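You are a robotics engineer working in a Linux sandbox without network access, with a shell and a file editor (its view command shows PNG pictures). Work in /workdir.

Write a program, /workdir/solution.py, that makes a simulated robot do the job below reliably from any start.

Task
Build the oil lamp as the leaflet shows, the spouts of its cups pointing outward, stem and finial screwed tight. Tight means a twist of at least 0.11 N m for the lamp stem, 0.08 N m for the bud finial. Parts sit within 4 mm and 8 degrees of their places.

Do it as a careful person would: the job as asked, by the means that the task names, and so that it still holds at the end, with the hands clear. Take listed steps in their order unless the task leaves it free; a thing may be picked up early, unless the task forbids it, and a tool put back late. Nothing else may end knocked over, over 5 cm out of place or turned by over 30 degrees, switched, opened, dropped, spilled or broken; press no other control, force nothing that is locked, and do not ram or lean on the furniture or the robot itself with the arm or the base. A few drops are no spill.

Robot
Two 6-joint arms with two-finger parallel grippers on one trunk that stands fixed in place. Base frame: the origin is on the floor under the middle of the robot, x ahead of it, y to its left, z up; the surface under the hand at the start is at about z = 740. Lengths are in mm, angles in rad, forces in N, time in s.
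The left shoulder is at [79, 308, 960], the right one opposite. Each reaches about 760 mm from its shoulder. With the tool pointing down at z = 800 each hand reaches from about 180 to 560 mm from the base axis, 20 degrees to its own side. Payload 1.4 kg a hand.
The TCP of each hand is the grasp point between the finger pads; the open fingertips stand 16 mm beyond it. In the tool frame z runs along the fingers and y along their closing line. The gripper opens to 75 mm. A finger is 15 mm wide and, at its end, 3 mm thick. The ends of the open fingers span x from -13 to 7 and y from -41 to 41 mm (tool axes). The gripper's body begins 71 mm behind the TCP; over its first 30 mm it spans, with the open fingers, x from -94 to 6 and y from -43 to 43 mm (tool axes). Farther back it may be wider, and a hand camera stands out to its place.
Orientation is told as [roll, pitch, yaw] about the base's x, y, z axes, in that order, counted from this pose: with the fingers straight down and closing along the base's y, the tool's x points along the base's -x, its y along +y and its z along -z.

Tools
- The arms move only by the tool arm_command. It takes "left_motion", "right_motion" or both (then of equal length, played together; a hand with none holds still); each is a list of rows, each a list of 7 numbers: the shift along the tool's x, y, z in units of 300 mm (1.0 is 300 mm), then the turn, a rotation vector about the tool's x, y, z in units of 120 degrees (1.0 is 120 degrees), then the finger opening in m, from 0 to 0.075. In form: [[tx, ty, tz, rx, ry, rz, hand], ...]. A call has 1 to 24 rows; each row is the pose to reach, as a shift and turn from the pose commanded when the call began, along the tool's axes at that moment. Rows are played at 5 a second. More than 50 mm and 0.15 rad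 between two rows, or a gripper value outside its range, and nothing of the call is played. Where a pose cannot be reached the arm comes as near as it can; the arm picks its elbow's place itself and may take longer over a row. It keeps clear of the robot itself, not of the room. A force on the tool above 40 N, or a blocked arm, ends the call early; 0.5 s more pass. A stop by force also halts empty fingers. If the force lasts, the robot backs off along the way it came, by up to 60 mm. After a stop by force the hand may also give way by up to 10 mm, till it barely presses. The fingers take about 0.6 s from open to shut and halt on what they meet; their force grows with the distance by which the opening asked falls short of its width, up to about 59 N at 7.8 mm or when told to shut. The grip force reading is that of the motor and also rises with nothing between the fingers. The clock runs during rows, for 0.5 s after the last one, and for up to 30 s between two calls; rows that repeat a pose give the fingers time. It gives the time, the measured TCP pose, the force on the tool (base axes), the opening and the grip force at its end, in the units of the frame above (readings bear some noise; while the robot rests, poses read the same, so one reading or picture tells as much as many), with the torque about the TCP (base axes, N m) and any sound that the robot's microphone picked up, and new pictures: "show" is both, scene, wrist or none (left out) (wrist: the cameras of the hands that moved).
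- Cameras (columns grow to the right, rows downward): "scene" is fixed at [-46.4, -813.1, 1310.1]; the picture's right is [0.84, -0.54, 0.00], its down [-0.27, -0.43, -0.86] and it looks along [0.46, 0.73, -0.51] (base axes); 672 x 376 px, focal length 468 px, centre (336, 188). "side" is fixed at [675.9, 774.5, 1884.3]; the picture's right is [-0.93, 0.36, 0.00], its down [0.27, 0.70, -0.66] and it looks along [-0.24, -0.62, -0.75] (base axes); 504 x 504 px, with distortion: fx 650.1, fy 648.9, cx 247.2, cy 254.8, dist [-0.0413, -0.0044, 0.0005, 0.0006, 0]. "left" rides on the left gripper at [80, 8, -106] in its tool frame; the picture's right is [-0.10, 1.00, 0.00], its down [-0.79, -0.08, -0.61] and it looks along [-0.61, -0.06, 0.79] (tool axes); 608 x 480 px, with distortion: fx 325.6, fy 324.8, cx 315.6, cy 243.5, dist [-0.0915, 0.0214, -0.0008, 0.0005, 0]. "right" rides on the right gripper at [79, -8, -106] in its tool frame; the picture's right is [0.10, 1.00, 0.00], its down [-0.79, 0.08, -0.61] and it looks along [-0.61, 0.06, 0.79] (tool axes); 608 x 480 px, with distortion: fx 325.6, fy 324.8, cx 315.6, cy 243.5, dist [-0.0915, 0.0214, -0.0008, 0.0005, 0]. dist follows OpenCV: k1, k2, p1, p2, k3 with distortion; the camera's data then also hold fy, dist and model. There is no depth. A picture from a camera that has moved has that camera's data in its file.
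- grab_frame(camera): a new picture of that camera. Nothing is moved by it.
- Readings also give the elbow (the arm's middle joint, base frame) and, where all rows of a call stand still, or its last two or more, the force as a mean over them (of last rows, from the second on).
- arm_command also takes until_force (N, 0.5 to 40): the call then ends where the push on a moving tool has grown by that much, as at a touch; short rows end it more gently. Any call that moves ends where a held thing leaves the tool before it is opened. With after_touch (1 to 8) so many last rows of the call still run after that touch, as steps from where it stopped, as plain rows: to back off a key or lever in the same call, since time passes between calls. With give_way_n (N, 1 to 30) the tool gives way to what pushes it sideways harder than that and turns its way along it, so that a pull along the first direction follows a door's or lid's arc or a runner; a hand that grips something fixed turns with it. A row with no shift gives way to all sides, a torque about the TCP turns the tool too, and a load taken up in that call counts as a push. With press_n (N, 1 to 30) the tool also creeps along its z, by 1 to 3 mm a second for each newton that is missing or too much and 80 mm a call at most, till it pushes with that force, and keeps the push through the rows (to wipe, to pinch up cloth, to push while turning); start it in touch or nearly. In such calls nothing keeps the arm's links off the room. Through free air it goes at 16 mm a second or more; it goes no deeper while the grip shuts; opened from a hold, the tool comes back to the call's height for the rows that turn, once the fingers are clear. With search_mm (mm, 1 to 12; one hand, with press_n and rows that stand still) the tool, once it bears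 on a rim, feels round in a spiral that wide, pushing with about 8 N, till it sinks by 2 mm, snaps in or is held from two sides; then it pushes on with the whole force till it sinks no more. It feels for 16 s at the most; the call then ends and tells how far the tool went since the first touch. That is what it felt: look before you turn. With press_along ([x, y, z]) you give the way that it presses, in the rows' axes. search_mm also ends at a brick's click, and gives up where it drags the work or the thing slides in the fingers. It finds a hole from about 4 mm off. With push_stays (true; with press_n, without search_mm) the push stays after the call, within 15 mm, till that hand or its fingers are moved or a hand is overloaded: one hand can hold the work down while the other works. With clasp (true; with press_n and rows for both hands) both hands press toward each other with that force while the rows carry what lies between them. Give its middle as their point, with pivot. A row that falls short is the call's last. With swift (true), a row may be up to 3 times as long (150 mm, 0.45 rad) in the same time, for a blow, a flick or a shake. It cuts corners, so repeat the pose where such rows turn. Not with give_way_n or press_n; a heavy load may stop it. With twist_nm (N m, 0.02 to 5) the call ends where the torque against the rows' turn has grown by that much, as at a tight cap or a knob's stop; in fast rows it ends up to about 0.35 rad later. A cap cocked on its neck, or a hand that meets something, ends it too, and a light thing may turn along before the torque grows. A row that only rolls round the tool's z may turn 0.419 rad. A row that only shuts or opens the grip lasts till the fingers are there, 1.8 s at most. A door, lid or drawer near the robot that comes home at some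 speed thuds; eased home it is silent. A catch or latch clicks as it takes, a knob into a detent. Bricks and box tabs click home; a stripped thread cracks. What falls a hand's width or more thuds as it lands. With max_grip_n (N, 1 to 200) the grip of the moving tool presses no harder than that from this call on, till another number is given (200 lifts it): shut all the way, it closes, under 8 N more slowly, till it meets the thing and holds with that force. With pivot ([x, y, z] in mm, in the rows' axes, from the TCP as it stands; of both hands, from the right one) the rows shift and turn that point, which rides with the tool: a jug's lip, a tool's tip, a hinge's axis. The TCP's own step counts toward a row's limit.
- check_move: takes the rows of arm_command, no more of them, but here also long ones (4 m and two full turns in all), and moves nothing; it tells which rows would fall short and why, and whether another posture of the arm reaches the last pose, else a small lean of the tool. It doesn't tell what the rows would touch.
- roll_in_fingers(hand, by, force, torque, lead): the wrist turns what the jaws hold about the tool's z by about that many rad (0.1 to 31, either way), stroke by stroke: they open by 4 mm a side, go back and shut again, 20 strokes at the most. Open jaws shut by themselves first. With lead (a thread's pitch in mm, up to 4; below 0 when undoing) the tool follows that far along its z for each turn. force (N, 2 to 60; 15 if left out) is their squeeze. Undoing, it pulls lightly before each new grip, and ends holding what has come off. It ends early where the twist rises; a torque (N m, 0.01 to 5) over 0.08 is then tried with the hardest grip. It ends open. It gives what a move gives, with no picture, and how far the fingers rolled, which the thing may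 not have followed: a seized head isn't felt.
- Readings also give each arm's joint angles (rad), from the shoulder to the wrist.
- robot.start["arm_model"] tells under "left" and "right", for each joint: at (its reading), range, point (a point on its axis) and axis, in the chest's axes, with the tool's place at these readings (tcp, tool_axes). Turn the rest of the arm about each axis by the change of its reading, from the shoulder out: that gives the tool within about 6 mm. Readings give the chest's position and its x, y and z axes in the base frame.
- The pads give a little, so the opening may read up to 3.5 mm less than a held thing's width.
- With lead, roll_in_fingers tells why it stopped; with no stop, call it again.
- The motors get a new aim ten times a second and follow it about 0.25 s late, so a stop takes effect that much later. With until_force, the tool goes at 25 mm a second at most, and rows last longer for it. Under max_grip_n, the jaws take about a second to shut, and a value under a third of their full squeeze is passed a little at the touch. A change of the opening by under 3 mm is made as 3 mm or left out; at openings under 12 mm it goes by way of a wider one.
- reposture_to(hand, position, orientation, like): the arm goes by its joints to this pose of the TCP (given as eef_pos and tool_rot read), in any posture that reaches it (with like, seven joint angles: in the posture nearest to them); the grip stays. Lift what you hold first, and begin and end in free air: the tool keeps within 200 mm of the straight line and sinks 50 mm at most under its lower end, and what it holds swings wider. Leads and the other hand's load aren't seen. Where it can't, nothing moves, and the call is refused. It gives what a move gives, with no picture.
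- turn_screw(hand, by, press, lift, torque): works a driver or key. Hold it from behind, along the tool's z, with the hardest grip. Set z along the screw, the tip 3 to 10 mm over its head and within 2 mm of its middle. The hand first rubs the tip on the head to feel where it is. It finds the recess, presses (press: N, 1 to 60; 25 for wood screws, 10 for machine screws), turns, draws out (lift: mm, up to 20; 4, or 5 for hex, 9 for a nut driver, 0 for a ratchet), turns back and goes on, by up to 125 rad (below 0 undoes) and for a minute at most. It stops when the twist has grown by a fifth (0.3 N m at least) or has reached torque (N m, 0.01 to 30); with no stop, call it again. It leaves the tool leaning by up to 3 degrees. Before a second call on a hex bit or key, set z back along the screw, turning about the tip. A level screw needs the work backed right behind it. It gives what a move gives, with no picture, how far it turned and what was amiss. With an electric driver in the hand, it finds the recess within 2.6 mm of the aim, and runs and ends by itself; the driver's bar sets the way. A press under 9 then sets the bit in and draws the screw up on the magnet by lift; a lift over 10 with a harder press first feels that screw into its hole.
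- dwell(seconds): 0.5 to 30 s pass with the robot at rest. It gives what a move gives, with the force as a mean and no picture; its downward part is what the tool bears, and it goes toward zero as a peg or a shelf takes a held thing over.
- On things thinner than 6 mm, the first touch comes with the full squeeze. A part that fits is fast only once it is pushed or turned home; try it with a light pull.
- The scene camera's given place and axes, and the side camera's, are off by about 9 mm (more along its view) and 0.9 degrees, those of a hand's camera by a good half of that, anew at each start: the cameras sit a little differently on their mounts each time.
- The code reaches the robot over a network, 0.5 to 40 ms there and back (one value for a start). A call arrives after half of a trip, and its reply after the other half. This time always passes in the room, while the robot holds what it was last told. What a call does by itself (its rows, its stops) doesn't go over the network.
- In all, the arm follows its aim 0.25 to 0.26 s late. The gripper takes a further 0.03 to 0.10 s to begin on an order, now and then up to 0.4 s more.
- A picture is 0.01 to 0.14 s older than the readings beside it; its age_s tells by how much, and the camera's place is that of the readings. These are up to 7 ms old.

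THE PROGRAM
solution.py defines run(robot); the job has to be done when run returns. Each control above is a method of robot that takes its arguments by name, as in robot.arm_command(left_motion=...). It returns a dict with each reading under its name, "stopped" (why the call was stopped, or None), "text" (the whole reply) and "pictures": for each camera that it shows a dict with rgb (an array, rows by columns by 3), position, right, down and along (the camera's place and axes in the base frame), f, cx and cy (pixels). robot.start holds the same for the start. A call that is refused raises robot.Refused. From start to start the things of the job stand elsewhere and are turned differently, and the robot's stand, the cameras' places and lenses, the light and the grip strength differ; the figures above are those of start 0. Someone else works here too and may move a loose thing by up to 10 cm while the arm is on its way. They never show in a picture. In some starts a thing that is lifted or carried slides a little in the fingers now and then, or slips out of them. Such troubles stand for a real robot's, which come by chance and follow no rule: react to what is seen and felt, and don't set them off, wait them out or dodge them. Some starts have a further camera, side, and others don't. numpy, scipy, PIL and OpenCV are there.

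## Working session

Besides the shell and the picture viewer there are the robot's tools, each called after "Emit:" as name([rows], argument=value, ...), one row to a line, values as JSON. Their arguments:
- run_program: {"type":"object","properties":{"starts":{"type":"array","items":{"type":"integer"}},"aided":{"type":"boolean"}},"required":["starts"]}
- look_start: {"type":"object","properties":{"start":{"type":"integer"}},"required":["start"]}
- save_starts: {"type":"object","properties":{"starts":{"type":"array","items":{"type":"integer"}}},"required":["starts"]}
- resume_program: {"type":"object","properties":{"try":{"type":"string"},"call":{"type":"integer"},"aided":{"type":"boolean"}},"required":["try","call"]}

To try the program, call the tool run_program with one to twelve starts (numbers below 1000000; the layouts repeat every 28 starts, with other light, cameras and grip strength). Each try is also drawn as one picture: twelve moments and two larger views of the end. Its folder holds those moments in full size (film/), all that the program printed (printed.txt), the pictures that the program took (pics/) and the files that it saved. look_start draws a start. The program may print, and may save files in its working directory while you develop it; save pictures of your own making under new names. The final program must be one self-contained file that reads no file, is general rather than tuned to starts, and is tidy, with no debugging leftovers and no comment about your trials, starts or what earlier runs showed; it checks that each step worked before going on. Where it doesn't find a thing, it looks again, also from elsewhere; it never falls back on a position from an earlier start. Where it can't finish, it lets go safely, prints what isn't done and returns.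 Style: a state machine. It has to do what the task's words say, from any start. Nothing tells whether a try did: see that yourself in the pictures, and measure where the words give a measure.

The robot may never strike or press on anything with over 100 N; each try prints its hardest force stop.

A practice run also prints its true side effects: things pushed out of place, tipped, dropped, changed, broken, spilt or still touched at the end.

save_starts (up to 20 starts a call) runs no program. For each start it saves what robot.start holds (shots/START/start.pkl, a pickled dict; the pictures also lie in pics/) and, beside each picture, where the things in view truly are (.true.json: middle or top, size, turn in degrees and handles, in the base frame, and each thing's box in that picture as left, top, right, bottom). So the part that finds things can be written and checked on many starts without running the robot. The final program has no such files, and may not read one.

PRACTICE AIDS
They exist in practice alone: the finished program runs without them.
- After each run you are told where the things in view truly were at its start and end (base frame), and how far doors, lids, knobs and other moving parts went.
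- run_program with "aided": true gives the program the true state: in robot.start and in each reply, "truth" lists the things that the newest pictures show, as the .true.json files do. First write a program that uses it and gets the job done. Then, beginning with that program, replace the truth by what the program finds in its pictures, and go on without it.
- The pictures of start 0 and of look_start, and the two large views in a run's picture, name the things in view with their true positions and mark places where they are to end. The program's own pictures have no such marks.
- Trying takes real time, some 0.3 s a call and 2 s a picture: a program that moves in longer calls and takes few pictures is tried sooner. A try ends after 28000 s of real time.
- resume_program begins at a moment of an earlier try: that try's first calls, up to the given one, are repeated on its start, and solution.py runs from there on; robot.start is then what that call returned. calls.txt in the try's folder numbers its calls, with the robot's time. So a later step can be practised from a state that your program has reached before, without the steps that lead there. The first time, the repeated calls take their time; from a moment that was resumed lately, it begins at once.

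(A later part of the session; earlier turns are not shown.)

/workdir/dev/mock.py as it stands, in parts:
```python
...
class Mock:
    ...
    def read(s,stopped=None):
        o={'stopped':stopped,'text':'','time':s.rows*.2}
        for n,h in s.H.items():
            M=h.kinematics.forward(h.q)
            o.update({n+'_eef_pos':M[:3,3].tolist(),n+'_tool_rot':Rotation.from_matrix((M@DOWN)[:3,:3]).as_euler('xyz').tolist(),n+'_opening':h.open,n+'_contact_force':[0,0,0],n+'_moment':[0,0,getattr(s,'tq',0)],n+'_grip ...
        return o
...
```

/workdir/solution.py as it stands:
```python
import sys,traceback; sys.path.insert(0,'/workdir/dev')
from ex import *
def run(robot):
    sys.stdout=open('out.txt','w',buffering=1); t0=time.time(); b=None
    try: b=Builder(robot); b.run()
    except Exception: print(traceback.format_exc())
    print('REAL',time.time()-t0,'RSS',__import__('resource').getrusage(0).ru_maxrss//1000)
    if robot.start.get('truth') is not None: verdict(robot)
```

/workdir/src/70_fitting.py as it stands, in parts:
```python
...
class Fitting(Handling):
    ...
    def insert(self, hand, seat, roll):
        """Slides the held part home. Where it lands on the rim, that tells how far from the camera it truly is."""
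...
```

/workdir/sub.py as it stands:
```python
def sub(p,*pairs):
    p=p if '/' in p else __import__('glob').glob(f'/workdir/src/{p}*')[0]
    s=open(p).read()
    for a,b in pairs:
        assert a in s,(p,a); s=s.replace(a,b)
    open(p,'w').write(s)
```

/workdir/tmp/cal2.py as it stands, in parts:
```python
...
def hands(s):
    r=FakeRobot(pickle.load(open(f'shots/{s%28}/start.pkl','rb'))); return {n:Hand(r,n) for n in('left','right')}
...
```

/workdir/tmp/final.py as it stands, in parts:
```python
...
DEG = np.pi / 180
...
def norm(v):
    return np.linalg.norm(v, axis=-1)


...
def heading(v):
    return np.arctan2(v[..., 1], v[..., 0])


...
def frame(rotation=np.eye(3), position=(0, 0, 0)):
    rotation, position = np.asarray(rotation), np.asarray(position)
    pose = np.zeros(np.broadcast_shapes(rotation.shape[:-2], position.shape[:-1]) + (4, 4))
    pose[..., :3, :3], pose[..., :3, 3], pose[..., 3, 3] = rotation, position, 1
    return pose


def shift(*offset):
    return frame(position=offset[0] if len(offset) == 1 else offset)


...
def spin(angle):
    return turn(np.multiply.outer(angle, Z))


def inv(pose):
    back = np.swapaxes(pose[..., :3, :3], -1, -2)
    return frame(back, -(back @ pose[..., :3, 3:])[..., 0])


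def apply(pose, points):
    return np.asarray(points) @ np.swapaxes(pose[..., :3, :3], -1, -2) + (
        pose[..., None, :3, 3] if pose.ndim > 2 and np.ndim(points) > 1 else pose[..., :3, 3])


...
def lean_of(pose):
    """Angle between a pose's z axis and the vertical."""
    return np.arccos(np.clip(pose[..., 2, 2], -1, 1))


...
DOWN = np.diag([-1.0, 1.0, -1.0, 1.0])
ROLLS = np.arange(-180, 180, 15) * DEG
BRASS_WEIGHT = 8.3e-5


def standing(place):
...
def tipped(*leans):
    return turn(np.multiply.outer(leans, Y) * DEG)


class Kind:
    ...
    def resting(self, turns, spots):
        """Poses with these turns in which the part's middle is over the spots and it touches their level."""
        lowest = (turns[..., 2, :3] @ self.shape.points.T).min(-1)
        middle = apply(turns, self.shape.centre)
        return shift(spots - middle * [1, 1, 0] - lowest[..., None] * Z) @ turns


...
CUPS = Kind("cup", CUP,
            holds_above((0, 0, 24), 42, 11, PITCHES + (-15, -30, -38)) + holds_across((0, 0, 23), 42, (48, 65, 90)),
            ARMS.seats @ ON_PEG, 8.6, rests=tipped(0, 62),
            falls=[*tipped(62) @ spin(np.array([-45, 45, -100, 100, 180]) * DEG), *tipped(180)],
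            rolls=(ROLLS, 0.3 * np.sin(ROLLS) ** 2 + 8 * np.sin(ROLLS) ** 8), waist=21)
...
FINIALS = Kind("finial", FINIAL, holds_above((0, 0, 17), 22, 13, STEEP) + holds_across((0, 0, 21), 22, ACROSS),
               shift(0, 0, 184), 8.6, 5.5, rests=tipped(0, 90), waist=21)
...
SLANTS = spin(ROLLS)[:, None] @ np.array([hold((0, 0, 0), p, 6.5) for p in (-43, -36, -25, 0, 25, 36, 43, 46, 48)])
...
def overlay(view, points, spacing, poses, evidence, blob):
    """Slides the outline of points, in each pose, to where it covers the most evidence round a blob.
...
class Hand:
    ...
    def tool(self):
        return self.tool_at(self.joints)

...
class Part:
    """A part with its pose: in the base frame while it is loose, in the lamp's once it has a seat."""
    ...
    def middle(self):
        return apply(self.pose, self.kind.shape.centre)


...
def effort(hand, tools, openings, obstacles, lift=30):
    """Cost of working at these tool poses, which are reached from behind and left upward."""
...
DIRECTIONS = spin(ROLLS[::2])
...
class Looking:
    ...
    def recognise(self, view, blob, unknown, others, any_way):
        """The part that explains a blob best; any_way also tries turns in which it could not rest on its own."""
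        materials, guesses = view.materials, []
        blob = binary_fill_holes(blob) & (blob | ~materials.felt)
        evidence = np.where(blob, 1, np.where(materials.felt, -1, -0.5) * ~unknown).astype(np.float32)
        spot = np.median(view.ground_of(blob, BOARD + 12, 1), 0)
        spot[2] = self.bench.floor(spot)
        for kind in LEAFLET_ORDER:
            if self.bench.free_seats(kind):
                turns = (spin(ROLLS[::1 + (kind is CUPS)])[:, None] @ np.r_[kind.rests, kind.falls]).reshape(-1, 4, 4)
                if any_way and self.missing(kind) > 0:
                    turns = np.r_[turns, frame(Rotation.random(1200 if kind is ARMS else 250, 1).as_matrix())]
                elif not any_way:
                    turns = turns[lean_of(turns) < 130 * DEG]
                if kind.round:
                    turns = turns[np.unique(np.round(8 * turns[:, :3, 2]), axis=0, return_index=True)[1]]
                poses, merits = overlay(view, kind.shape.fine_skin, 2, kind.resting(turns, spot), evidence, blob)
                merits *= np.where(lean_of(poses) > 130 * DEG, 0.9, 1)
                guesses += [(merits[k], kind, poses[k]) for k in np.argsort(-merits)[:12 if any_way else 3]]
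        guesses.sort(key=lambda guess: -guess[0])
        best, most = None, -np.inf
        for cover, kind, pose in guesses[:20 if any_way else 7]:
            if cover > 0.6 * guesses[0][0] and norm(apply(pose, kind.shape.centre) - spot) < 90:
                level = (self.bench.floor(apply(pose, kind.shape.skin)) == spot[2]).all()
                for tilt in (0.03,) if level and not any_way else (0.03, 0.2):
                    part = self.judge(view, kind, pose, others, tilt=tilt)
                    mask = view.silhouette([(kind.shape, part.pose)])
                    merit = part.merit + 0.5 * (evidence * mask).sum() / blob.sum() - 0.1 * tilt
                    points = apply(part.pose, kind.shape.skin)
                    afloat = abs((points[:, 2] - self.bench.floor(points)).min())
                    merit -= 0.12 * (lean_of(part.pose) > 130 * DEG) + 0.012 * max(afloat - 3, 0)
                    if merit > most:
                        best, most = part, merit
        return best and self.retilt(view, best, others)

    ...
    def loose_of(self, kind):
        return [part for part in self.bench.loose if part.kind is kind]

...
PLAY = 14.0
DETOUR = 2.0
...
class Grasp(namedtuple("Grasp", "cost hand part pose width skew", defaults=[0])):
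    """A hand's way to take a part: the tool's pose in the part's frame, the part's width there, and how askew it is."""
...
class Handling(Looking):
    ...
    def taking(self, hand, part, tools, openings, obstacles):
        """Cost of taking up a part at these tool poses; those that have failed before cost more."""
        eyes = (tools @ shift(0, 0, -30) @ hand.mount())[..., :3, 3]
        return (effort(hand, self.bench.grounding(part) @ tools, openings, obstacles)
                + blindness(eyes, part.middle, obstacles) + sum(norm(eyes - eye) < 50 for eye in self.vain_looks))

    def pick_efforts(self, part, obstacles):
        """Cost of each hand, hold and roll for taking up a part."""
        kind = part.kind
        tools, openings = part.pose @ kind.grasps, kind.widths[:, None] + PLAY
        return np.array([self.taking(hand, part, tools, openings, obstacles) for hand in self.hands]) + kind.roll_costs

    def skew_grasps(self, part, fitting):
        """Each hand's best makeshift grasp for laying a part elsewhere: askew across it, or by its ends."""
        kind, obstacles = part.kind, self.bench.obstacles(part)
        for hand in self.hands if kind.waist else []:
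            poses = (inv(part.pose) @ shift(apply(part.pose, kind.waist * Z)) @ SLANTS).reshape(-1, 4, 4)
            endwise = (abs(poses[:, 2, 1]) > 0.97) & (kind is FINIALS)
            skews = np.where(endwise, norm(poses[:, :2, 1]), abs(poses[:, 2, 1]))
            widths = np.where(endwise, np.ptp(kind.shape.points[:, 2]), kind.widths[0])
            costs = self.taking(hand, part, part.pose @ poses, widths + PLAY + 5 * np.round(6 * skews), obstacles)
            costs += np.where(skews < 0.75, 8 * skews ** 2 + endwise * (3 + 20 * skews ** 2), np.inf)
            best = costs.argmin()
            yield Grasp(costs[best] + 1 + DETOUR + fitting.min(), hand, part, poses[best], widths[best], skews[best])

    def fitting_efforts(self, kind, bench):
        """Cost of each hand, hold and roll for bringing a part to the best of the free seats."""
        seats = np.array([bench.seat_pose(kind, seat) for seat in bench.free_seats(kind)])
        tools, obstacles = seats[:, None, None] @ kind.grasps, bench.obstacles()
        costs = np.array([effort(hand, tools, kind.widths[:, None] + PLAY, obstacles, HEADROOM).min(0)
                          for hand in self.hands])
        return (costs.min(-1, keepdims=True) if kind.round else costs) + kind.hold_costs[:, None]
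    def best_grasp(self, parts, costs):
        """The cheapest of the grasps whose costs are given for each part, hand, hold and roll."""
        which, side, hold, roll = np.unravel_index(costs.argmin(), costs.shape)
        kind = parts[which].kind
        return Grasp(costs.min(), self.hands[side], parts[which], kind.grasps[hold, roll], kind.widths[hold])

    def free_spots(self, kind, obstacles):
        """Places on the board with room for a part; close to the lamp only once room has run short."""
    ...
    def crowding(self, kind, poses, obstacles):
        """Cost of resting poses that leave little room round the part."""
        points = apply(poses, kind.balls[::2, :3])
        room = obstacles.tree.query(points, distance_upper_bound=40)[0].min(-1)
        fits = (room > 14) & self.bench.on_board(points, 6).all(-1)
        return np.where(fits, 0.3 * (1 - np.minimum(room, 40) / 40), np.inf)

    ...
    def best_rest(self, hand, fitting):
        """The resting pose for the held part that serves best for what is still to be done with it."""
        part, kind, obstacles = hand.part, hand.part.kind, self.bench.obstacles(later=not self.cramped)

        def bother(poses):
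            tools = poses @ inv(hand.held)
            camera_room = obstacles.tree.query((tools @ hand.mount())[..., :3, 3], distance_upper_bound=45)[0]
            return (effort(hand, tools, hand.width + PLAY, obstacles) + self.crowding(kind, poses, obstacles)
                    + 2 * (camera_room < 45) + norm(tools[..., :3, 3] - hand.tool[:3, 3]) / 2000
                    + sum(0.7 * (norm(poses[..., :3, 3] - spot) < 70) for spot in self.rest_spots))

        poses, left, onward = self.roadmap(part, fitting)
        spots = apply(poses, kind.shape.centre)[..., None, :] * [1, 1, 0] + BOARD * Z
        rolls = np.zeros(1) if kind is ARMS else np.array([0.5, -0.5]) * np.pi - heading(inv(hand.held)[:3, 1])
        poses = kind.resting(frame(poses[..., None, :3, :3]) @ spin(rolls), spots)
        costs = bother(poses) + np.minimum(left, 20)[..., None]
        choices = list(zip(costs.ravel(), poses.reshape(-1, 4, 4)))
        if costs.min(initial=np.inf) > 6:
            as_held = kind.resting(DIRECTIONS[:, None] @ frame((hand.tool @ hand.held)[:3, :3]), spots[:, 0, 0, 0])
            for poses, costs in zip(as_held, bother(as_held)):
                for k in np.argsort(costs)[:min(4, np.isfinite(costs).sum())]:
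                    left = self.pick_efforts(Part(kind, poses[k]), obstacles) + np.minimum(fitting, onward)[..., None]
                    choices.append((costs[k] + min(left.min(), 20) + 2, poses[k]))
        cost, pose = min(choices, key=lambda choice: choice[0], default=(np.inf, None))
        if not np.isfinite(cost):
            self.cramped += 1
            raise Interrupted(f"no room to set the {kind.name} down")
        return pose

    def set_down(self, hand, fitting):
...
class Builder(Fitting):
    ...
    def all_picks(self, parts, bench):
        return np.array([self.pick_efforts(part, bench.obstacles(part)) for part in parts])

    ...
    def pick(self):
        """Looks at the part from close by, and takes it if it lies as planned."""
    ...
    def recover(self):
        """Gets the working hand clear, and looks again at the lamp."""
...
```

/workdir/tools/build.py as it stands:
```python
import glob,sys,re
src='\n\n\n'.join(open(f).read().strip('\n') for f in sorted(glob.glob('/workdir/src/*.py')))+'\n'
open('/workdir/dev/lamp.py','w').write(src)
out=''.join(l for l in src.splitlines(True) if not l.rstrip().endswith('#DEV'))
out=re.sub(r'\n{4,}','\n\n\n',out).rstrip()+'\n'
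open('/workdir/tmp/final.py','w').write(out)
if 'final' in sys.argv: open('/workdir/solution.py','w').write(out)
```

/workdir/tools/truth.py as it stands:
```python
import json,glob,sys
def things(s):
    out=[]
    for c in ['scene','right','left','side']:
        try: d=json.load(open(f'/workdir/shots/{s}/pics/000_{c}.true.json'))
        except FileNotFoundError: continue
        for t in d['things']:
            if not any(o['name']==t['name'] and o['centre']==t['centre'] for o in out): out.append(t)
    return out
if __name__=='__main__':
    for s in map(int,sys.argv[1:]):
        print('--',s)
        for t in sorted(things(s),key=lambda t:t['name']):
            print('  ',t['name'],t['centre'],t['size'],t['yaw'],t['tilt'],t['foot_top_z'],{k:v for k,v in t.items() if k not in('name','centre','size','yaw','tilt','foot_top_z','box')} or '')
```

View /workdir/tmp/a.png

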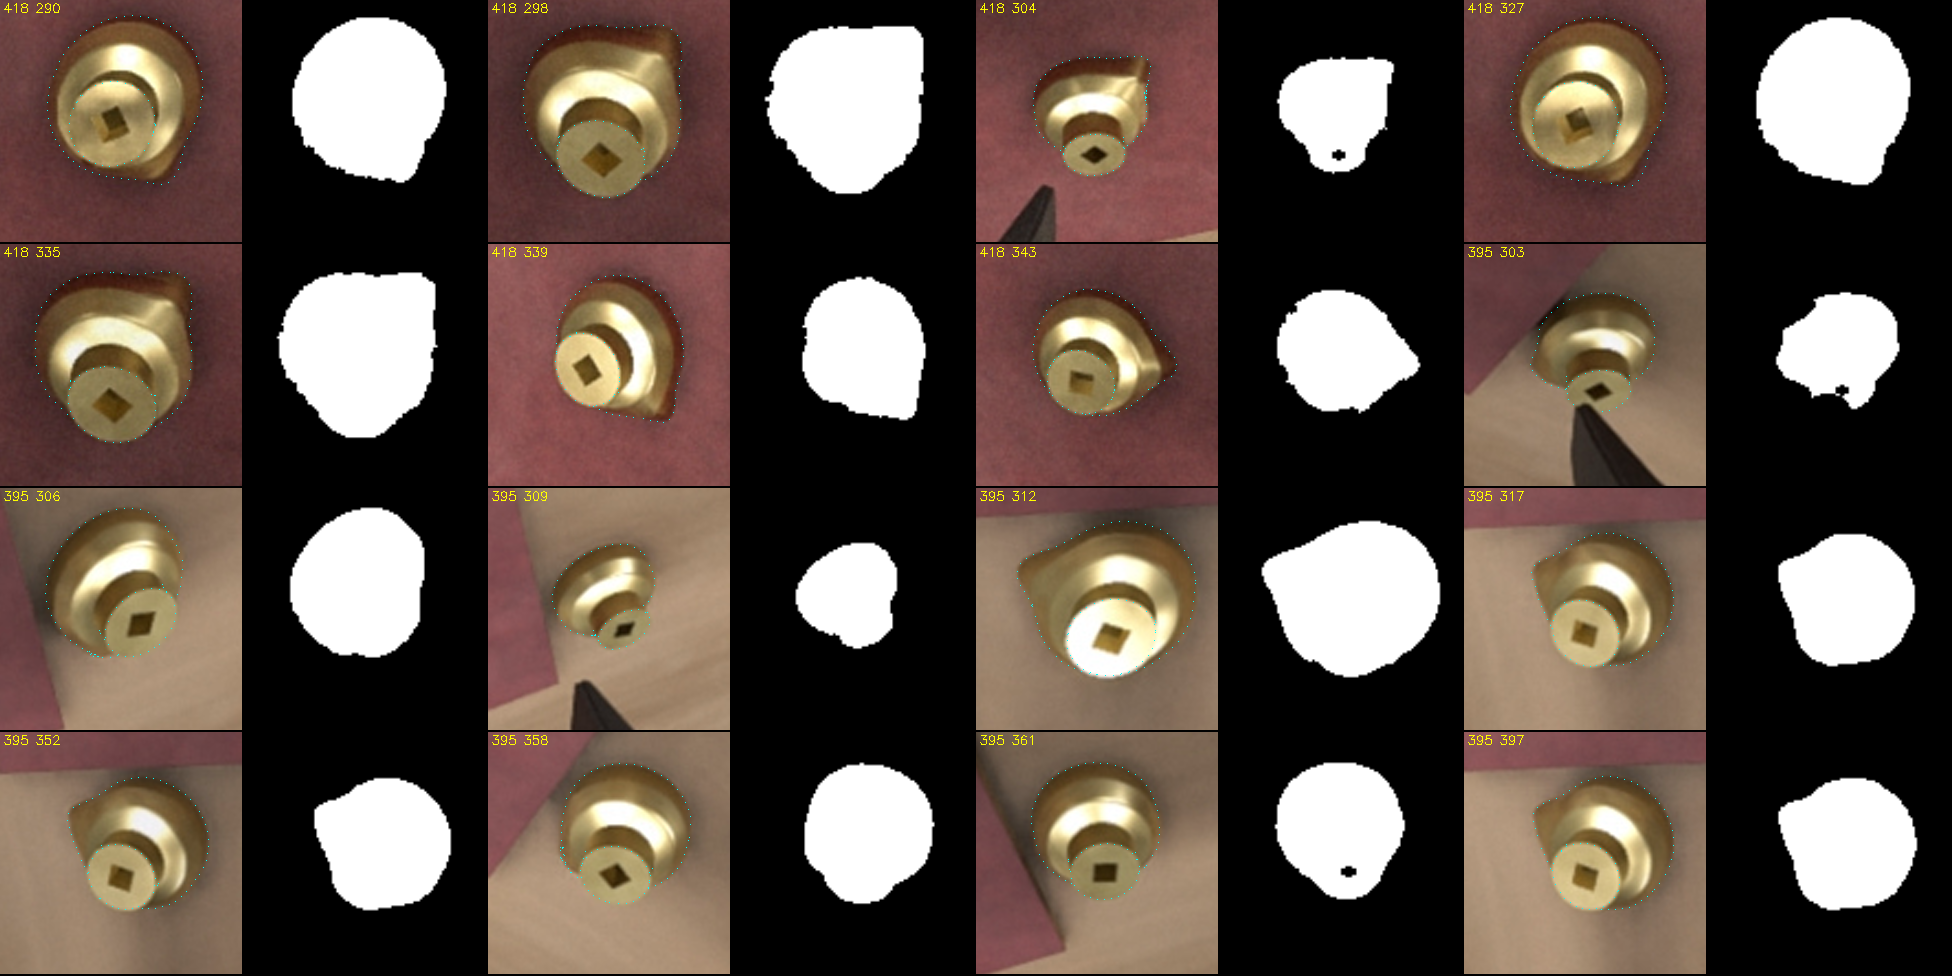

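```bash
cd /workdir; cp -r src tmp/src_0300; python - <<'E'
from sub import sub
sub('55',("""        materials, guesses = view.materials, []
        blob = binary""","""        materials, upright, overturned = view.materials, [], []
        blob = binary"""),
("""                elif not any_way:
                    turns = turns[lean_of(turns) < 130 * DEG]
""",""),
("""                poses, merits = overlay(view, kind.shape.fine_skin, 2, kind.resting(turns, spot), evidence, blob)
                merits *= np.where(lean_of(poses) > 130 * DEG, 0.9, 1)
                guesses += [(merits[k], kind, poses[k]) for k in np.argsort(-merits)[:12 if any_way else 3]]
        guesses.sort(key=lambda guess: -guess[0])
        best, most = None, -np.inf
        for cover, kind, pose in guesses[:20 if any_way else 7]:
            if cover > 0.6 * guesses[0][0] and norm(apply(pose, kind.shape.centre) - spot) < 90:
""","""                poses, covers = overlay(view, kind.shape.fine_skin, 2, kind.resting(turns, spot), evidence, blob)
                order = np.argsort(-covers)
                over = lean_of(poses[order]) > OVERTURNED
                upright += [(covers[k], kind, poses[k]) for k in order[~over][:12 if any_way else 3]]
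                overturned += [(covers[k], kind, poses[k]) for k in order[over][:4 if any_way else 2]]
        guesses = [guess for group, count in ((upright, 20 if any_way else 7), (overturned, 6 if any_way else 3))
                   for guess in sorted(group, key=lambda guess: -guess[0])[:count]]
        best, most = None, -np.inf
        for cover, kind, pose in guesses:
            if cover > 0.6 * guesses[0][0] and norm(apply(pose, kind.shape.centre) - spot) < 90:
"""),
("(lean_of(part.pose) > 130 * DEG) + 0.012","(lean_of(part.pose) > OVERTURNED) + 0.012"))
sub('27',("BRASS_WEIGHT = 8.3e-5\n","BRASS_WEIGHT = 8.3e-5\nOVERTURNED = 130 * DEG\n"))
sub('60',('''        """Each hand's best makeshift grasp for laying a part elsewhere: askew across it, or by its ends."""
        kind, obstacles = part.kind, self.bench.obstacles(part)
        for hand in self.hands if kind.waist else []:
            poses = (inv(part.pose) @ shift(apply(part.pose, kind.waist * Z)) @ SLANTS).reshape(-1, 4, 4)
            endwise = (abs(poses[:, 2, 1]) > 0.97) & (kind is FINIALS)
            skews = np.where(endwise, norm(poses[:, :2, 1]), abs(poses[:, 2, 1]))
            widths = np.where(endwise, np.ptp(kind.shape.points[:, 2]), kind.widths[0])
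            costs = self.taking(hand, part, part.pose @ poses, widths + PLAY + 5 * np.round(6 * skews), obstacles)
            costs += np.where(skews < 0.75, 8 * skews ** 2 + endwise * (3 + 20 * skews ** 2), np.inf)
            best = costs.argmin()
            yield Grasp(costs[best] + 1 + DETOUR + fitting.min(), hand, part, poses[best], widths[best], skews[best])
''','''        """Each hand's best makeshift grasp for laying a part elsewhere: askew across it, or by its ends.

        The farther the fingers are turned from the part's top, the more often it has to be laid down till it stands.
        """
        kind, obstacles = part.kind, self.bench.obstacles(part)
        for hand in self.hands if kind.waist else []:
            waist = apply(part.pose, (kind.waist - 5 * (lean_of(part.pose) > OVERTURNED)) * Z)
            poses = (inv(part.pose) @ shift(waist) @ SLANTS).reshape(-1, 4, 4)
            endwise = (abs(poses[:, 2, 1]) > 0.97) & (kind is FINIALS)
            skews = np.where(endwise, norm(poses[:, :2, 1]), abs(poses[:, 2, 1]))
            widths = np.where(endwise, np.ptp(kind.shape.points[:, 2]), kind.widths[0])
            costs = self.taking(hand, part, part.pose @ poses, widths + PLAY + 5 * np.round(6 * skews), obstacles)
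            costs += np.where(skews < 0.75, 8 * skews ** 2 + endwise * (3 + 20 * skews ** 2), np.inf)
            costs += np.interp(lean_of(poses @ DOWN) / DEG, [44, 54, 138, 150], [0, 1, 1, 4]) * DETOUR * (kind is CUPS)
            costs += np.interp(heading(poses[:, :3, 1]) - np.pi / 2, kind.rolls, kind.roll_costs, period=2 * np.pi) / 8
            best = costs.argmin()
            yield Grasp(costs[best] + 1 + DETOUR + fitting.min(), hand, part, poses[best], widths[best], skews[best])
'''),
('''        if costs.min(initial=np.inf) > 6:
            as_held = kind.resting(DIRECTIONS[:, None] @ frame((hand.tool @ hand.held)[:3, :3]), spots[:, 0, 0, 0])
            for poses, costs in zip(as_held, bother(as_held)):
                for k in np.argsort(costs)[:min(4, np.isfinite(costs).sum())]:
                    left = self.pick_efforts(Part(kind, poses[k]), obstacles) + np.minimum(fitting, onward)[..., None]
                    choices.append((costs[k] + min(left.min(), 20) + 2, poses[k]))
''','''        makeshifts = [2 * [frame((hand.tool @ hand.held)[:3, :3])]] if costs.min(initial=np.inf) > 6 else []
        if kind is CUPS and lean_of(hand.tool @ hand.held) > OVERTURNED:
            makeshifts += [tipped(lean, 62) @ spin(roll) for lean in (88, 98) for roll in rolls]
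        for released, settled in makeshifts:
            laid = kind.resting(DIRECTIONS[:, None] @ released, spots[:, 0, 0, 0])
            for direction, poses, costs in zip(DIRECTIONS, laid, bother(laid)):
                for k in np.argsort(costs)[:min(4, np.isfinite(costs).sum())]:
                    lying = Part(kind, kind.resting(direction @ settled, spots[k, 0, 0, 0, 0]))
                    left = self.pick_efforts(lying, obstacles) + np.minimum(fitting, onward)[..., None]
                    choices.append((costs[k] + min(left.min(), 20) + 2, poses[k]))
'''))
E
grep -n "def lean_of" -A4 src/10*; grep -n "^DIRECTIONS" src/*; grep -n "def heading" -A3 src/10*; python tools/build.py; python tools/lint.py | grep -v undefined; sed -n 1,200p dev/mock.py | cut -c1-200
```

```text
91:def lean_of(pose):
92-    """Angle between a pose's z axis and the vertical."""
93-    return np.arccos(np.clip(pose[..., 2, 2], -1, 1))
94-
95-
src/55_looking.py:9:DIRECTIONS = spin(ROLLS[::2])
42:def heading(v):
43-    return np.arctan2(v[..., 1], v[..., 0])
44-
45-
"kinematic stand-in for the robot: shakes out code and planning errors"
from ex import *
import truth,copy
time.sleep=lambda s:None
KEY={'lamp arm':ARMS,'oil cup':CUPS,'locking collar':COLLARS,'top dish':DISHES,'lamp stem':STEMS,'bud finial':FINIALS}
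BASEAT={5:(525,-100),18:(425,0)}
class Refused(Exception): pass
class Mock:
    Refused=Refused
    def __init__(s,start,drops=()):
        s.rng=rng=np.random.default_rng(start); L=start%28; s.start=st=pickle.load(open(f'/workdir/shots/{L}/start.pkl','rb')); st.pop('truth',None)
        T=truth.things(L); s.calls=s.pics=s.rows=0; s.drops=list(drops); s.carries=0; s.bumps={}
        s.H={n:Hand(s,n) for n in('left','right')}
        for h in s.H.values():
            h.errors=rng.normal(size=19)*np.r_[np.array([.3,.4,.4,2.5,1.5,2.5])*DEG,3,3,4,[.3*DEG]*3,[0]*4,1,1,1]; h.trim=h.trim_for(h.errors); h.q=h.joints; h.cmd=h.kinematics.forward(h.joints); h.op
        arms=[t for t in T if t['name']=='lamp arm']; yaw=arms[0]['yaw']*DEG; c=np.mean([t['centre'] for t in arms],0)
        b=[t for t in T if t['name']=='oil lamp base']; p=np.array(b[0]['centre'][:2] if b else apply(shift(c)@spin(yaw),[-29,-250,0])[:2],float)
        s.board=shift(*p,BOARD)@spin(yaw)@shift(-10,0,0); s.b=b=Bench(); b.board=s.board; b.lamp=Part(BASES,standing(np.r_[p,yaw-np.pi/2]))
        b.loose=[Part(ARMS,s.board@M) for M in RACK_SEATS]
        for t in T:
            k=KEY.get(t['name'])
            if k and k is not ARMS:
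                R=spin(t['yaw']*DEG)@k.rests[int(t['tilt']>45 and len(k.rests)>1)]; b.loose.append(Part(k,R)); s.rest(b.loose[-1],R,np.array(t['centre'],float))
        for k in LEAFLET_ORDER:
            while sum(p.kind is k for p in b.loose)<k.count:
                c=apply(s.board,[rng.uniform(-120,120),rng.uniform(-340,-100),0])
                if all(norm(p.middle-c)>75 for p in b.loose): b.loose.append(Part(k,np.eye(4))); s.rest(b.loose[-1],k.rests[-1] if k in(STEMS,FINIALS) else k.rests[0],c)
        a=rng.uniform(-20,20)*DEG; far=max(200,max((apply(inv(s.board@spin(a)),p.middle)[0]+38 for p in b.loose if abs(apply(inv(s.board@spin(a)),p.middle)[1])<250)))
        e=np.linspace([0,-215,0],[0,215,0],12); b.leaflet=(Shape([loft([np.r_[e[::-1],e+2*X]+z*Z for z in np.linspace(0,310,10)])],brass=False),s.board@spin(a)@shift(far,0,-9)@turn(27*DEG*Y))
        s.rays={}; s.start={**st,'pictures':{**st['pictures']}}
    def rest(s,p,R,c):
        p.pose=p.kind.resting(frame(R[:3,:3]),c*[1,1,0]); P=apply(p.pose,p.kind.shape.skin); p.pose=shift(0,0,(s.b.floor(P)-P[:,2]).max())@p.pose
    def read(s,stopped=None):
        o={'stopped':stopped,'text':'','time':s.rows*.2}
        for n,h in s.H.items():
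            M=h.kinematics.forward(h.q)
            o.update({n+'_eef_pos':M[:3,3].tolist(),n+'_tool_rot':Rotation.from_matrix((M@DOWN)[:3,:3]).as_euler('xyz').tolist(),n+'_opening':h.open,n+'_contact_force':[0,0,0],n+'_moment':[0,0,getattr
        return o
    def seats(s,k):
        if k is ARMS: return [spin(a)@shift(SLOT_RADIUS,0,HUB_TOP) for a in SLOTS]
        if k is CUPS: return [spin(a)@shift(SLOT_RADIUS+PEG_AT,0,HUB_TOP+PAN_TOP) for a in SLOTS]
        return [shift(0,0,{COLLARS:86.8,STEMS:102.8,DISHES:160,FINIALS:184}[k])]
    def seated(s,p,pose,below=14):
        for M in s.seats(p.kind):
            e=inv(s.b.lamp.pose@M)@pose
            if norm(e[:2,3])<3 and -below<e[2,3]<5 and lean_of(e)<.12 and (p.kind.round or abs(heading(e[:3,0]))<.15): return M@spin(heading(e[:3,0])*p.kind.round)
    def screwed(s,h,p,was):
        d=step_of(p.pose@inv(was))[5]; t=s.__dict__.setdefault('turns',{}); t[p.kind]=t.get(p.kind,0)-d
        s.tq=0
        if t[p.kind]>4: s.b.lamp.pose=s.b.lamp.pose@spin(4-t[p.kind]); t[p.kind]=4
        s.tq=.55*(t[p.kind]>3.99)
    def release(s,h):
        p,h.obj=h.obj,None; s.tq=0
        if p is s.b.lamp: return
        M=s.seated(p,p.pose)
        if M is not None: p.pose=M; s.b.fitted.append(p); return
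        k=p.kind; up=inv(p.pose)[:3,2]; R=min(np.r_[k.rests],key=lambda r:abs(lean_of(r)-lean_of(p.pose))+(k is ARMS)*s.rng.random()*.01+(k is ARMS)*norm(inv(r)[:3,2]-up))
        if p.middle[2]>815 and k in(STEMS,FINIALS): R=k.rests[1]
        want=inv(R)[:3,2]
        if k is not ARMS: want=apply(spin(heading(up)-heading(want)),want)
        ax=np.cross(want,up); s.rest(p,p.pose@turn(unit(ax)*np.arccos(np.clip(want@up,-1,1))),p.middle); s.b.loose.append(p)
    def arm_command(s,left_motion=None,right_motion=None,twist_nm=None,**kw):
        s.calls+=1; h=s.H['left' if left_motion else 'right']; rows=np.array(left_motion or right_motion); assert 1<=len(rows)<=24 and np.isfinite(rows).all()
        P=h.cmd@nudge(rows[:,:6]*np.repeat([300,120*DEG],3)); d=step_of(inv(np.r_[[h.cmd],P[:-1]])@P)
        if norm(d[:,:3]).max()>50 or norm(d[:,3:]).max()>.15: raise Refused(f'rows {norm(d[:,:3]).max()} {norm(d[:,3:]).max()}')
        obst=s.b.obstacles(h.obj); moving=abs(rows[:,:6]).max()>0
        for M,row in zip(P,rows):
            s.rows+=1; aim,room=h.kinematics.inverse(M)
            if room<-1e-3: print('MOCK out of reach',M[:3,3])
            h.part=h.obj if h.obj and h.obj is not s.b.lamp and not h.handle else None; aim=aim-(h.bearing(h.q)-h.q)
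            h.cmd=M; T0=h.tool_at(h.q); h.q=np.clip(h.q,aim-h.lags[1],aim-h.lags[0]); T=h.tool_at(h.q); want=row[6]*1000
            if h.obj and want>h.open: s.release(h)
            if h.obj:
                p=h.obj; was=p.pose; p.pose=T@h.held
                if p is s.b.lamp: p.pose=standing(place_of(p.pose))
                elif p.kind.thread and h.seat is not None and s.screwed(h,p,was): pass
                elif p.kind is ARMS and h.handle and h.seat is not None and abs(step_of(inv(was)@p.pose)[5])>.02: s.b.lamp.pose=standing(place_of(p.pose@inv(h.seat)))
                if p is not s.b.lamp:
                    h.seat=s.seated(p,p.pose)
                    if norm(T[:2,3]-T0[:2,3])>15 and h.fresh and h.seat is None:
                        h.fresh=False; s.carries+=1
                        if s.carries in s.drops: print('MOCK drop',p.kind.name); s.release(h); h.open=0; h.cmd=h.kinematics.forward(h.q); return s.read('the held thing left the tool')
            elif want<1 and h.open>1:
                h.open=0
                for p in s.b.loose+s.b.fitted+[s.b.lamp]:
                    pose=s.b.lamp.pose@p.pose if p in s.b.fitted else p.pose; Q=apply(inv(T)@pose,p.kind.shape.fine_skin); Q=Q[(abs(Q[:,0]-1)<6)&(Q[:,2]<17)&(Q[:,2]>-12)&(abs(Q[:,1])<h.was/2)]
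                    if len(Q)>8 and np.ptp(Q[:,1])>h.open and not(h.obj and p is s.b.lamp): h.open=np.ptp(Q[:,1]); h.obj=p; h.held=shift(0,-(Q[:,1].max()+Q[:,1].min())/2,0)@inv(T)@pose
                if h.obj and h.obj is not s.b.lamp: h.handle=h.obj in s.b.fitted; (s.b.loose if h.obj in s.b.loose else s.b.fitted).remove(h.obj); h.obj.pose=T@h.held; h.seat=s.seated(h.obj,h.obj.pose
            elif want>=1: h.open=h.was=want
            if twist_nm and getattr(s,'tq',0): h.cmd=h.kinematics.forward(h.q); return s.read('stopped: twist')
            if moving:
                g=obst.clearance(T[None],gripper_balls(h.open))[0]
                if g<-1.5 and not(h.obj and getattr(h,'seat',None) is not None) and not s.bumps.get(s.calls): s.bumps[s.calls]=g; print(f'MOCK bump {g:.1f}',T[:3,3],h.obj and h.obj.kind.name)
        return s.read()
    def reposture_to(s,hand,position,orientation,like=None):
        s.calls+=1; h=s.H[hand]; h.cmd=frame(Rotation.from_euler('xyz',orientation).as_matrix(),position)@DOWN; return s.read()
    def check_move(s,**kw): s.calls+=1; return {'text':'all rows are reached'}
    def dwell(s,seconds): return s.read()
    def grab_frame(s,camera):
        s.pics+=1; h=s.H[camera]; pic=dict(s.start['pictures'][camera]); T=h.tool_at(h.q); G=h.camera_bias@h.kinematics.forward(h.q)@h.given_mount
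        pic.update(position=G[:3,3],right=G[:3,0],down=G[:3,1],along=G[:3,2])
        if camera not in s.rays:
            v=PView(pic,shift(0,0,1)@DOWN); s.rays[camera]=v,((v.on_plane(np.mgrid[:348,:608][::-1].reshape(2,-1).T,0)-Z)@DOWN[:3,:3]).astype(np.float32)
        v,rays=s.rays[camera]; v.pose=C=T@h.mount(); B=inv(s.board)@C; r=rays@B[:3,:3].T.astype(np.float32); g=B[:2,3].astype(np.float32)+r[:,:2]*(np.float32(B[2,3])/np.maximum(-r[:,2:],.01))
        im=np.zeros((480,608,3),np.uint8); lab=(g[:,0]>-180).astype(np.uint8)+((abs(g[:,0])<160)&(abs(g[:,1])<370)); im[:348]=np.array([[70,70,70],[165,135,105],[140,85,88]],np.uint8)[lab].reshape(348
        items=s.b.shapes()+[(finger_shape(h.open),T)]+[(x.obj.kind.shape,x.obj.pose) for x in s.H.values() if x.obj and x.obj is not s.b.lamp]; F=[]
        for sh,M in items:
            L=inv(C)@M; P=apply(L,sh.points); f=(sh.normals@inv(L)[:3,3]>sh.levels)&(P[sh.faces,2]>15).all(1); n=sh.normals[f]@M[:3,:3].T
            col=np.array((235,200,110) if sh.brass else (150,110,70) if sh is RACK[0] else (240,236,228) if sh is s.b.leaflet[0] else (30,30,30))*(.72+(.28 if sh is not s.b.leaflet[0] else 0)*n@[.45,.
            d=norm(P[sh.faces[f]].mean(1)) if sh is not RACK[0] else np.full(f.sum(),norm(P).max()+100)
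            if sh is BASE: d=d+8
            F.append(np.c_[d,col,np.round(8*v.pixels(P)).clip(-1e5,1e5)[sh.faces[f]].reshape(-1,6)])
            if sh is BASE:
                m=apply(L,sh.lines[:,0]).reshape(5,4,3); q=np.round(8*v.pixels(m)); F+=[np.c_[norm(m.mean(1))-6,np.tile([70,55,20],(5,1)),q[:,k].reshape(5,6)] for k in([0,1,2],[0,2,3])]*bool((m[...,2]
        F=np.concatenate(F); F=F[np.argsort(-F[:,0])]; q=F[:,4:].reshape(-1,3,2).astype(np.int32); k=(q.max(1)>0).all(1)&(q.min(1)<[608*8,350*8]).all(1)
        im=cv2.resize(im,None,fx=4,fy=4,interpolation=cv2.INTER_NEAREST)
        for c,t in zip(F[k,1:4].tolist(),q[k]*4+12): cv2.fillConvexPoly(im,t,c,shift=3)
        im=cv2.resize(im,None,fx=.25,fy=.25,interpolation=cv2.INTER_AREA)
        pic['rgb']=cv2.GaussianBlur(im,(0,0),.7); return {**s.read(),'pictures':{camera:pic}}
if __name__=='__main__':
    import runpy,traceback
    for a in sys.argv[1:]:
        st,*dr=map(int,a.split(',')); d=f'/workdir/mock/m_start{st}'; os.makedirs(d,exist_ok=True); os.chdir(d)
        for f in('notes.pkl','moves.pkl'): os.path.exists(f) and os.remove(f)
        import lamp; lamp.NOTES.clear()
        R=Mock(st,dr); t=time.time(); sys.stdout=open('out.txt','w',buffering=1); err=''
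        try: runpy.run_path('/workdir/solution.py')['run'](R)
        except Exception: err=traceback.format_exc(-3)
        sys.stdout=sys.__stdout__; print(a,f'{time.time()-t:.0f}s calls',R.calls,'pics',R.pics,'rows',R.rows,'fitted',len(R.b.fitted),[(p.kind.name,p.middle.round()) for p in R.b.loose],'bumps',len(R.
```

```bash
cd /workdir; python - <<'E'
from sub import sub
sub('60',("spots[k, 0, 0, 0, 0]","spots[k, 0, 0, 0]"))
s=open('dev/mock.py').read()
s=s.replace("        if p.middle[2]>815 and k in","        if k is CUPS and lean_of(p.pose)>118*DEG: R=tipped(180)[0]\n        if p.middle[2]>815 and k in")
open('dev/mock.py','w').write(s)
E
cat > tmp/flipsol.py <<'E'
import sys,traceback; sys.path.insert(0,'/workdir/dev')
from ex import *
class T(Builder):
    want=None; done=False
    def best_rest(s,hand,fitting):
        if s.want is None: return super().best_rest(hand,fitting)
        kind=CUPS; ob=s.bench.obstacles(later=True); spots=s.free_spots(kind,ob)
        rolls=np.array([.5,-.5])*np.pi-heading(inv(hand.held)[:3,1])
        P=kind.resting((DIRECTIONS[:,None,None]@tipped(*s.want)[:,None]@spin(rolls)).reshape(-1,1,4,4),spots)
        tools=P@inv(hand.held); c=effort(hand,tools,56,ob)+s.crowding(kind,P,ob)+norm(tools[...,:3,3]-hand.tool[:3,3])/500
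        print('TEST rest',c.min()); return P.reshape(-1,4,4)[c.argmin()]
    def choose(s):
        if s.done: return super().choose()
        s.done=True
        for n in range(2):
          try:
            cups=[p for p in s.loose_of(CUPS) if lean_of(p.pose)<.3]
            g=s.best_grasp(cups,s.all_picks(cups,s.bench)+np.where(np.isin(np.arange(len(CUPS.holds)),[5,6]),0,50)[:,None]+5*np.sin(ROLLS)**2)
            for want in ((62,),(135,150,165)):
                s.want=want; s.grasp,s.direct=g,False
                while s.pick()!=s.lay_down: s.grasp=s.grasp._replace(part=s.bench.loose[-1])
                s.set_down(s.holder,None); part=s.bench.loose[-1]; ob=s.bench.obstacles(part)
                poses=(inv(part.pose)@shift(apply(part.pose,21*Z))@SLANTS).reshape(-1,4,4)
                C=[s.taking(h,part,part.pose@poses,56,ob)+30*poses[:,2,1]**2+np.where(lean_of(poses@DOWN)>95*DEG,0,50) for h in s.hands]
                i,k=np.unravel_index(np.argmin(C),np.shape(C)); g=Grasp(0,s.hands[i],part,poses[k],42,abs(poses[k,2,1]))
            print('TEST flipped',part.middle,lean_of(part.pose)/DEG); s.bench.loose.remove(part)
          except Exception: print('TEST failed',traceback.format_exc(-2)); s.recover()
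        s.want=None; s.attempts=0; s.lost_at=None; s.rest_spots=[]
        return s.search
def run(robot):
    sys.stdout=open('out.txt','w',buffering=1); t0=time.time(); b=None
    try: b=T(robot); b.run()
    except Exception: print(traceback.format_exc())
    print('REAL',time.time()-t0)
E
python tools/build.py; python tools/lint.py | grep -v undefined; cp tmp/flipsol.py solution.py; cd dev; (python mock.py 4 > ../tmp/m1.txt 2>&1 &) ; timeout 560 python mock.py 13; cat ../tmp/m1.txt
```

```text
13 349s calls 480 pics 203 rows 3044 fitted 14 [] bumps 1 -3.4354082430830886 
```

```bash
cd /workdir; sleep 20; cat tmp/m1.txt; for s in 4 13; do echo == $s; grep "TEST\|plan cup\|set down cup\|MOCK\|^[a-z_]*: \|anew\|built\|Not done\|Error" mock/m_start$s/out.txt | cut -c1-150; done
```

```text
== 4
81s anew#47 cup 0.54 [ 315.41 -340.85  762.9 ] 0.39
TEST rest 0.18364665715120204
95s anew#54 cup 0.47 [ 364.22 -281.76  769.18] 61.84
104s anew#57 cup 0.66 [ 366.72 -279.78  766.49] 96.30
TEST failed Traceback (most recent call last):
124s anew#68 cup 0.55 [ 615.27 -228.25  761.05] 0.24
TEST rest 0.1534693863311925
138s anew#75 cup 0.51 [ 544.27 -231.19  768.29] 61.73
147s anew#78 cup 0.65 [ 541.6  -231.03  767.05] 94.82
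TEST failed Traceback (most recent call last):
pick: the fingers missed the collar
pick: the fingers missed the collar
pick: the fingers missed the collar
MOCK bump -4.0 [591.78 -18.81 760.96] None
pick: the fingers missed the collar
pick: the fingers missed the collar
pick: the fingers missed the collar
mount: the collar may not sit in its place
280s plan cup [ 328.69 -441.93  753.54] right True 0.00 0.11 0.00 0.00 0
286s plan cup [ 450.49 -223.29  762.61] right True 0.00 0.16 0.00 0.00 0
291s plan cup [ 525.69 -444.    753.24] right True 0.00 0.39 0.00 0.00 0
301s anew#264 cup 0.54 [ 525.55 -443.92  752.91] 0.16
309s plan cup [ 541.6  -231.03  767.05] right False 0.00 3.86 2.83 0.00 0.02
313s plan cup [ 544.61 -232.65  767.07] right True 0.00 0.61 0.00 0.00 0
324s anew#285 cup 0.50 [ 544.25 -231.2   768.22] 61.78
332s plan cup [ 366.72 -279.78  766.49] left False 0.00 4.36 2.83 0.04 0.04
341s anew#302 cup 0.63 [ 363.47 -281.61  767.05] 62.41
341s plan cup [ 363.47 -281.61  767.05] left True -90.00 1.70 0.00 0.04 0
352s plan cup [ 363.47 -281.61  767.05] left True -90.00 2.06 0.00 0.04 0
turn: the fingers missed the stem
364s plan cup [ 363.47 -281.61  767.05] left True -90.00 2.46 0.00 0.04 0
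turn: the fingers missed the stem
376s plan cup [ 363.47 -281.61  767.05] right False 0.00 2.04 0.00 0.04 0
378s set down cup right [384.11 194.93 749.  ] 0.00 1.67 66
381s plan cup [375.32 192.08 763.02] left True 0.00 0.62 0.03 0.04 0
394s anew#329 cup 0.51 [381.66 196.37 763.03] 0.22
394s plan cup [381.65 196.42 763.1 ] left True 0.00 0.50 0.00 0.04 0
== 13
72s anew#45 cup 0.51 [ 598.07 -260.06  752.68] 0.20
TEST rest 0.23062307742271257
87s anew#52 cup 0.50 [ 485.14 -219.51  768.52] 61.91
TEST failed Traceback (most recent call last):
TEST rest 0.5378300947161647
109s anew#68 cup 0.49 [ 374.77 -220.11  768.39] 61.98
TEST rest 1.0716416647144134
125s anew#75 cup 0.67 [313.37 280.16 763.44] 179.88
TEST flipped [313.37 280.16 763.44] 179.88434942777388
MOCK bump -3.4 [ 396.59 -325.4   762.07] finial
137s set down cup right [ 339.26 -210.05  749.  ] 0.00 0.05 42
193s plan cup [ 554.28 -104.12  763.03] right True 0.00 0.02 0.00 0.00 0
199s plan cup [ 283.37 -289.79  763.43] right True 0.00 0.02 0.00 0.00 0
205s plan cup [ 335.69 -210.12  762.11] right True 0.00 0.23 0.00 0.00 0
212s plan cup [ 486.97 -221.82  761.72] right True 0.00 0.94 0.11 0.00 0
224s anew#225 cup 0.50 [ 485.14 -219.46  768.24] 61.87
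225s plan cup [ 485.14 -219.47  768.27] right True 0.00 0.91 0.00 0.00 0
236s anew#229 cup 0.49 [ 485.13 -219.52  768.4 ] 61.93
251s plan cup [310.43 275.2  762.85] left False 0.00 5.49 inf 0.00 0.00
252s plan cup [316.19 274.02 763.06] left False 0.00 5.36 inf 0.00 0.00
254s plan cup [312.48 273.05 763.72] left False 0.00 5.27 inf 0.00 0.00
255s plan cup [313.33 280.28 763.34] left False 0.00 5.27 inf 0.00 0.00
259s set down cup left [306.42 267.81 773.55] 98.00 2.53 64
263s plan cup [312.96 279.52 768.27] left True 0.00 0.83 0.00 0.00 0
274s anew#255 cup 0.52 [313.33 281.03 768.1 ] 61.59
mount: the cup may not sit in its place
plan: no hand can take the dish as it lies
The lamp is built.
```

```bash
cd /workdir; grep -A9 "TEST failed" mock/m_start13/out.txt mock/m_start4/out.txt | cut -c1-200 | grep -v "^--" | grep "Error\|Interrupted\|line"; grep -B14 "TEST failed" mock/m_start13/out.txt | cut -c1-170; grep -B3 -A3 "replan" mock/m_start13/out.txt | sed -n '/251s/,/256s/p' | cut -c1-170
```

```text
mock/m_start13/out.txt-  File "/workdir/dev/lamp.py", line 1285, in travel
mock/m_start13/out.txt-  File "/workdir/dev/lamp.py", line 1207, in route
mock/m_start4/out.txt-  File "/workdir/dev/lamp.py", line 1285, in travel
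mock/m_start4/out.txt-  File "/workdir/dev/lamp.py", line 1207, in route
mock/m_start4/out.txt-  File "/workdir/dev/lamp.py", line 1285, in travel
mock/m_start4/out.txt-  File "/workdir/dev/lamp.py", line 1207, in route
72s anew#45 cup 0.51 [ 598.07 -260.06  752.68] 0.20
72s refind#46 cup 0.49 235 [ 0.01 -0.  -0.02][-0.03 0.01 0.03]
72s at grasp [-0.31 -0.02 1.2 ][ 0.03 -0.09 0. ] [0, 0, 0]
72s grip 42.00
73s held#47 0.54 0.53 234 [ 2.78 -0.16 3.83][ 0.49 0.16 -0.14]
TEST rest 0.23062307742271257
74s held#48 0.54 0.54 244 [ 0.14 -0.01 -0.29][-0.02 -0.13 -0.01]
75s down [-4.52 0.44 -2.5 ][ 0.01 -0.01 -0.11] [0, 0, 0]
75s examine#49 cup 0.50 [ 4.69 -0.  2.73][0.05 0.15 0.2 ]
78s retilt#50 cup 0.50 0.49 [ 485.06 -219.42  768.26] 61.69 -89.81
87s retilt#51 cup 0.50 0.49 [ 485.07 -219.42  768.23] 61.71 -89.83
87s anew#52 cup 0.50 [ 485.14 -219.51  768.52] 61.91
87s examine#53 cup 0.73 [-0.07 0.02 -1.12][ -0.34  0.1 -150.25]
87s replan [ 3.43 4.54 16.87][148.89 -0.25 -20.21] 0.75 inf
TEST failed Traceback (most recent call last):
251s plan cup [310.43 275.2  762.85] left False 0.00 5.49 inf 0.00 0.00
251s STATE pick
251s examine#243 cup 0.81 [ 1.64 -0.96 -0.23][ -0.6  -0.99 -174.24]
251s replan [-9.91 -0.15 8.89][-118.57  -1.12 -127.67] 0.41 inf
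251s STATE choose
251s STATE plan
252s plan cup [316.19 274.02 763.06] left False 0.00 5.36 inf 0.00 0.00
252s STATE pick
253s examine#244 cup 0.79 [ 0.03 -2.62 -0.59][-0.3  1.05 89.9 ]
253s replan [-4.88 9.61 3.86][61.83 -0.62 65.27] 0.30 inf
253s STATE choose
253s STATE plan
254s plan cup [312.48 273.05 763.72] left False 0.00 5.27 inf 0.00 0.00
254s STATE pick
254s examine#245 cup 0.66 [ 0.24 -0.53 0.37][ -0.23  0.3 174.8 ]
254s replan [ 7.77 -0.95 7.72][-118.92  0.12 128.12] 0.26 inf
254s STATE choose
254s STATE plan
255s plan cup [313.33 280.28 763.34] left False 0.00 5.27 inf 0.00 0.00
```

```bash
cd /workdir; python - <<'E'
s=open('tmp/flipsol.py').read()
a=s.index("            cups=[p"); b=s.index("            print('TEST flipped'")
s=s[:a]+'''            cups=[p for p in s.loose_of(CUPS) if lean_of(p.pose)<.3]
            def first(cups): return s.best_grasp(cups,s.all_picks(cups,s.bench)+np.where(np.isin(np.arange(len(CUPS.holds)),[5,6]),0,50)[:,None]+5*np.sin(ROLLS)**2)
            def second(cups):
                part=cups[0]; ob=s.bench.obstacles(part)
                poses=(inv(part.pose)@shift(apply(part.pose,21*Z))@SLANTS).reshape(-1,4,4)
                C=[s.taking(h,part,part.pose@poses,56,ob)+30*poses[:,2,1]**2+np.where(lean_of(poses@DOWN)>95*DEG,0,50) for h in s.hands]
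                i,k=np.unravel_index(np.argmin(C),np.shape(C)); return Grasp(0,s.hands[i],part,poses[k],42,abs(poses[k,2,1]))
            for want,how in (((62,),first),((135,150,165),second)):
                s.want=want; s.grasp,s.direct=how(cups),False
                for _ in range(5):
                    if s.pick()==s.lay_down: break
                    s.grasp=how(s.bench.loose[-1:])
                s.set_down(s.holder,None); part=s.bench.loose[-1]; cups=[part]
'''+s[b:]
s=s.replace("s.recover()","s.want=None; s.recover()")
open('tmp/flipsol.py','w').write(s)
E
cp tmp/flipsol.py solution.py
```

```text
(no output)
```

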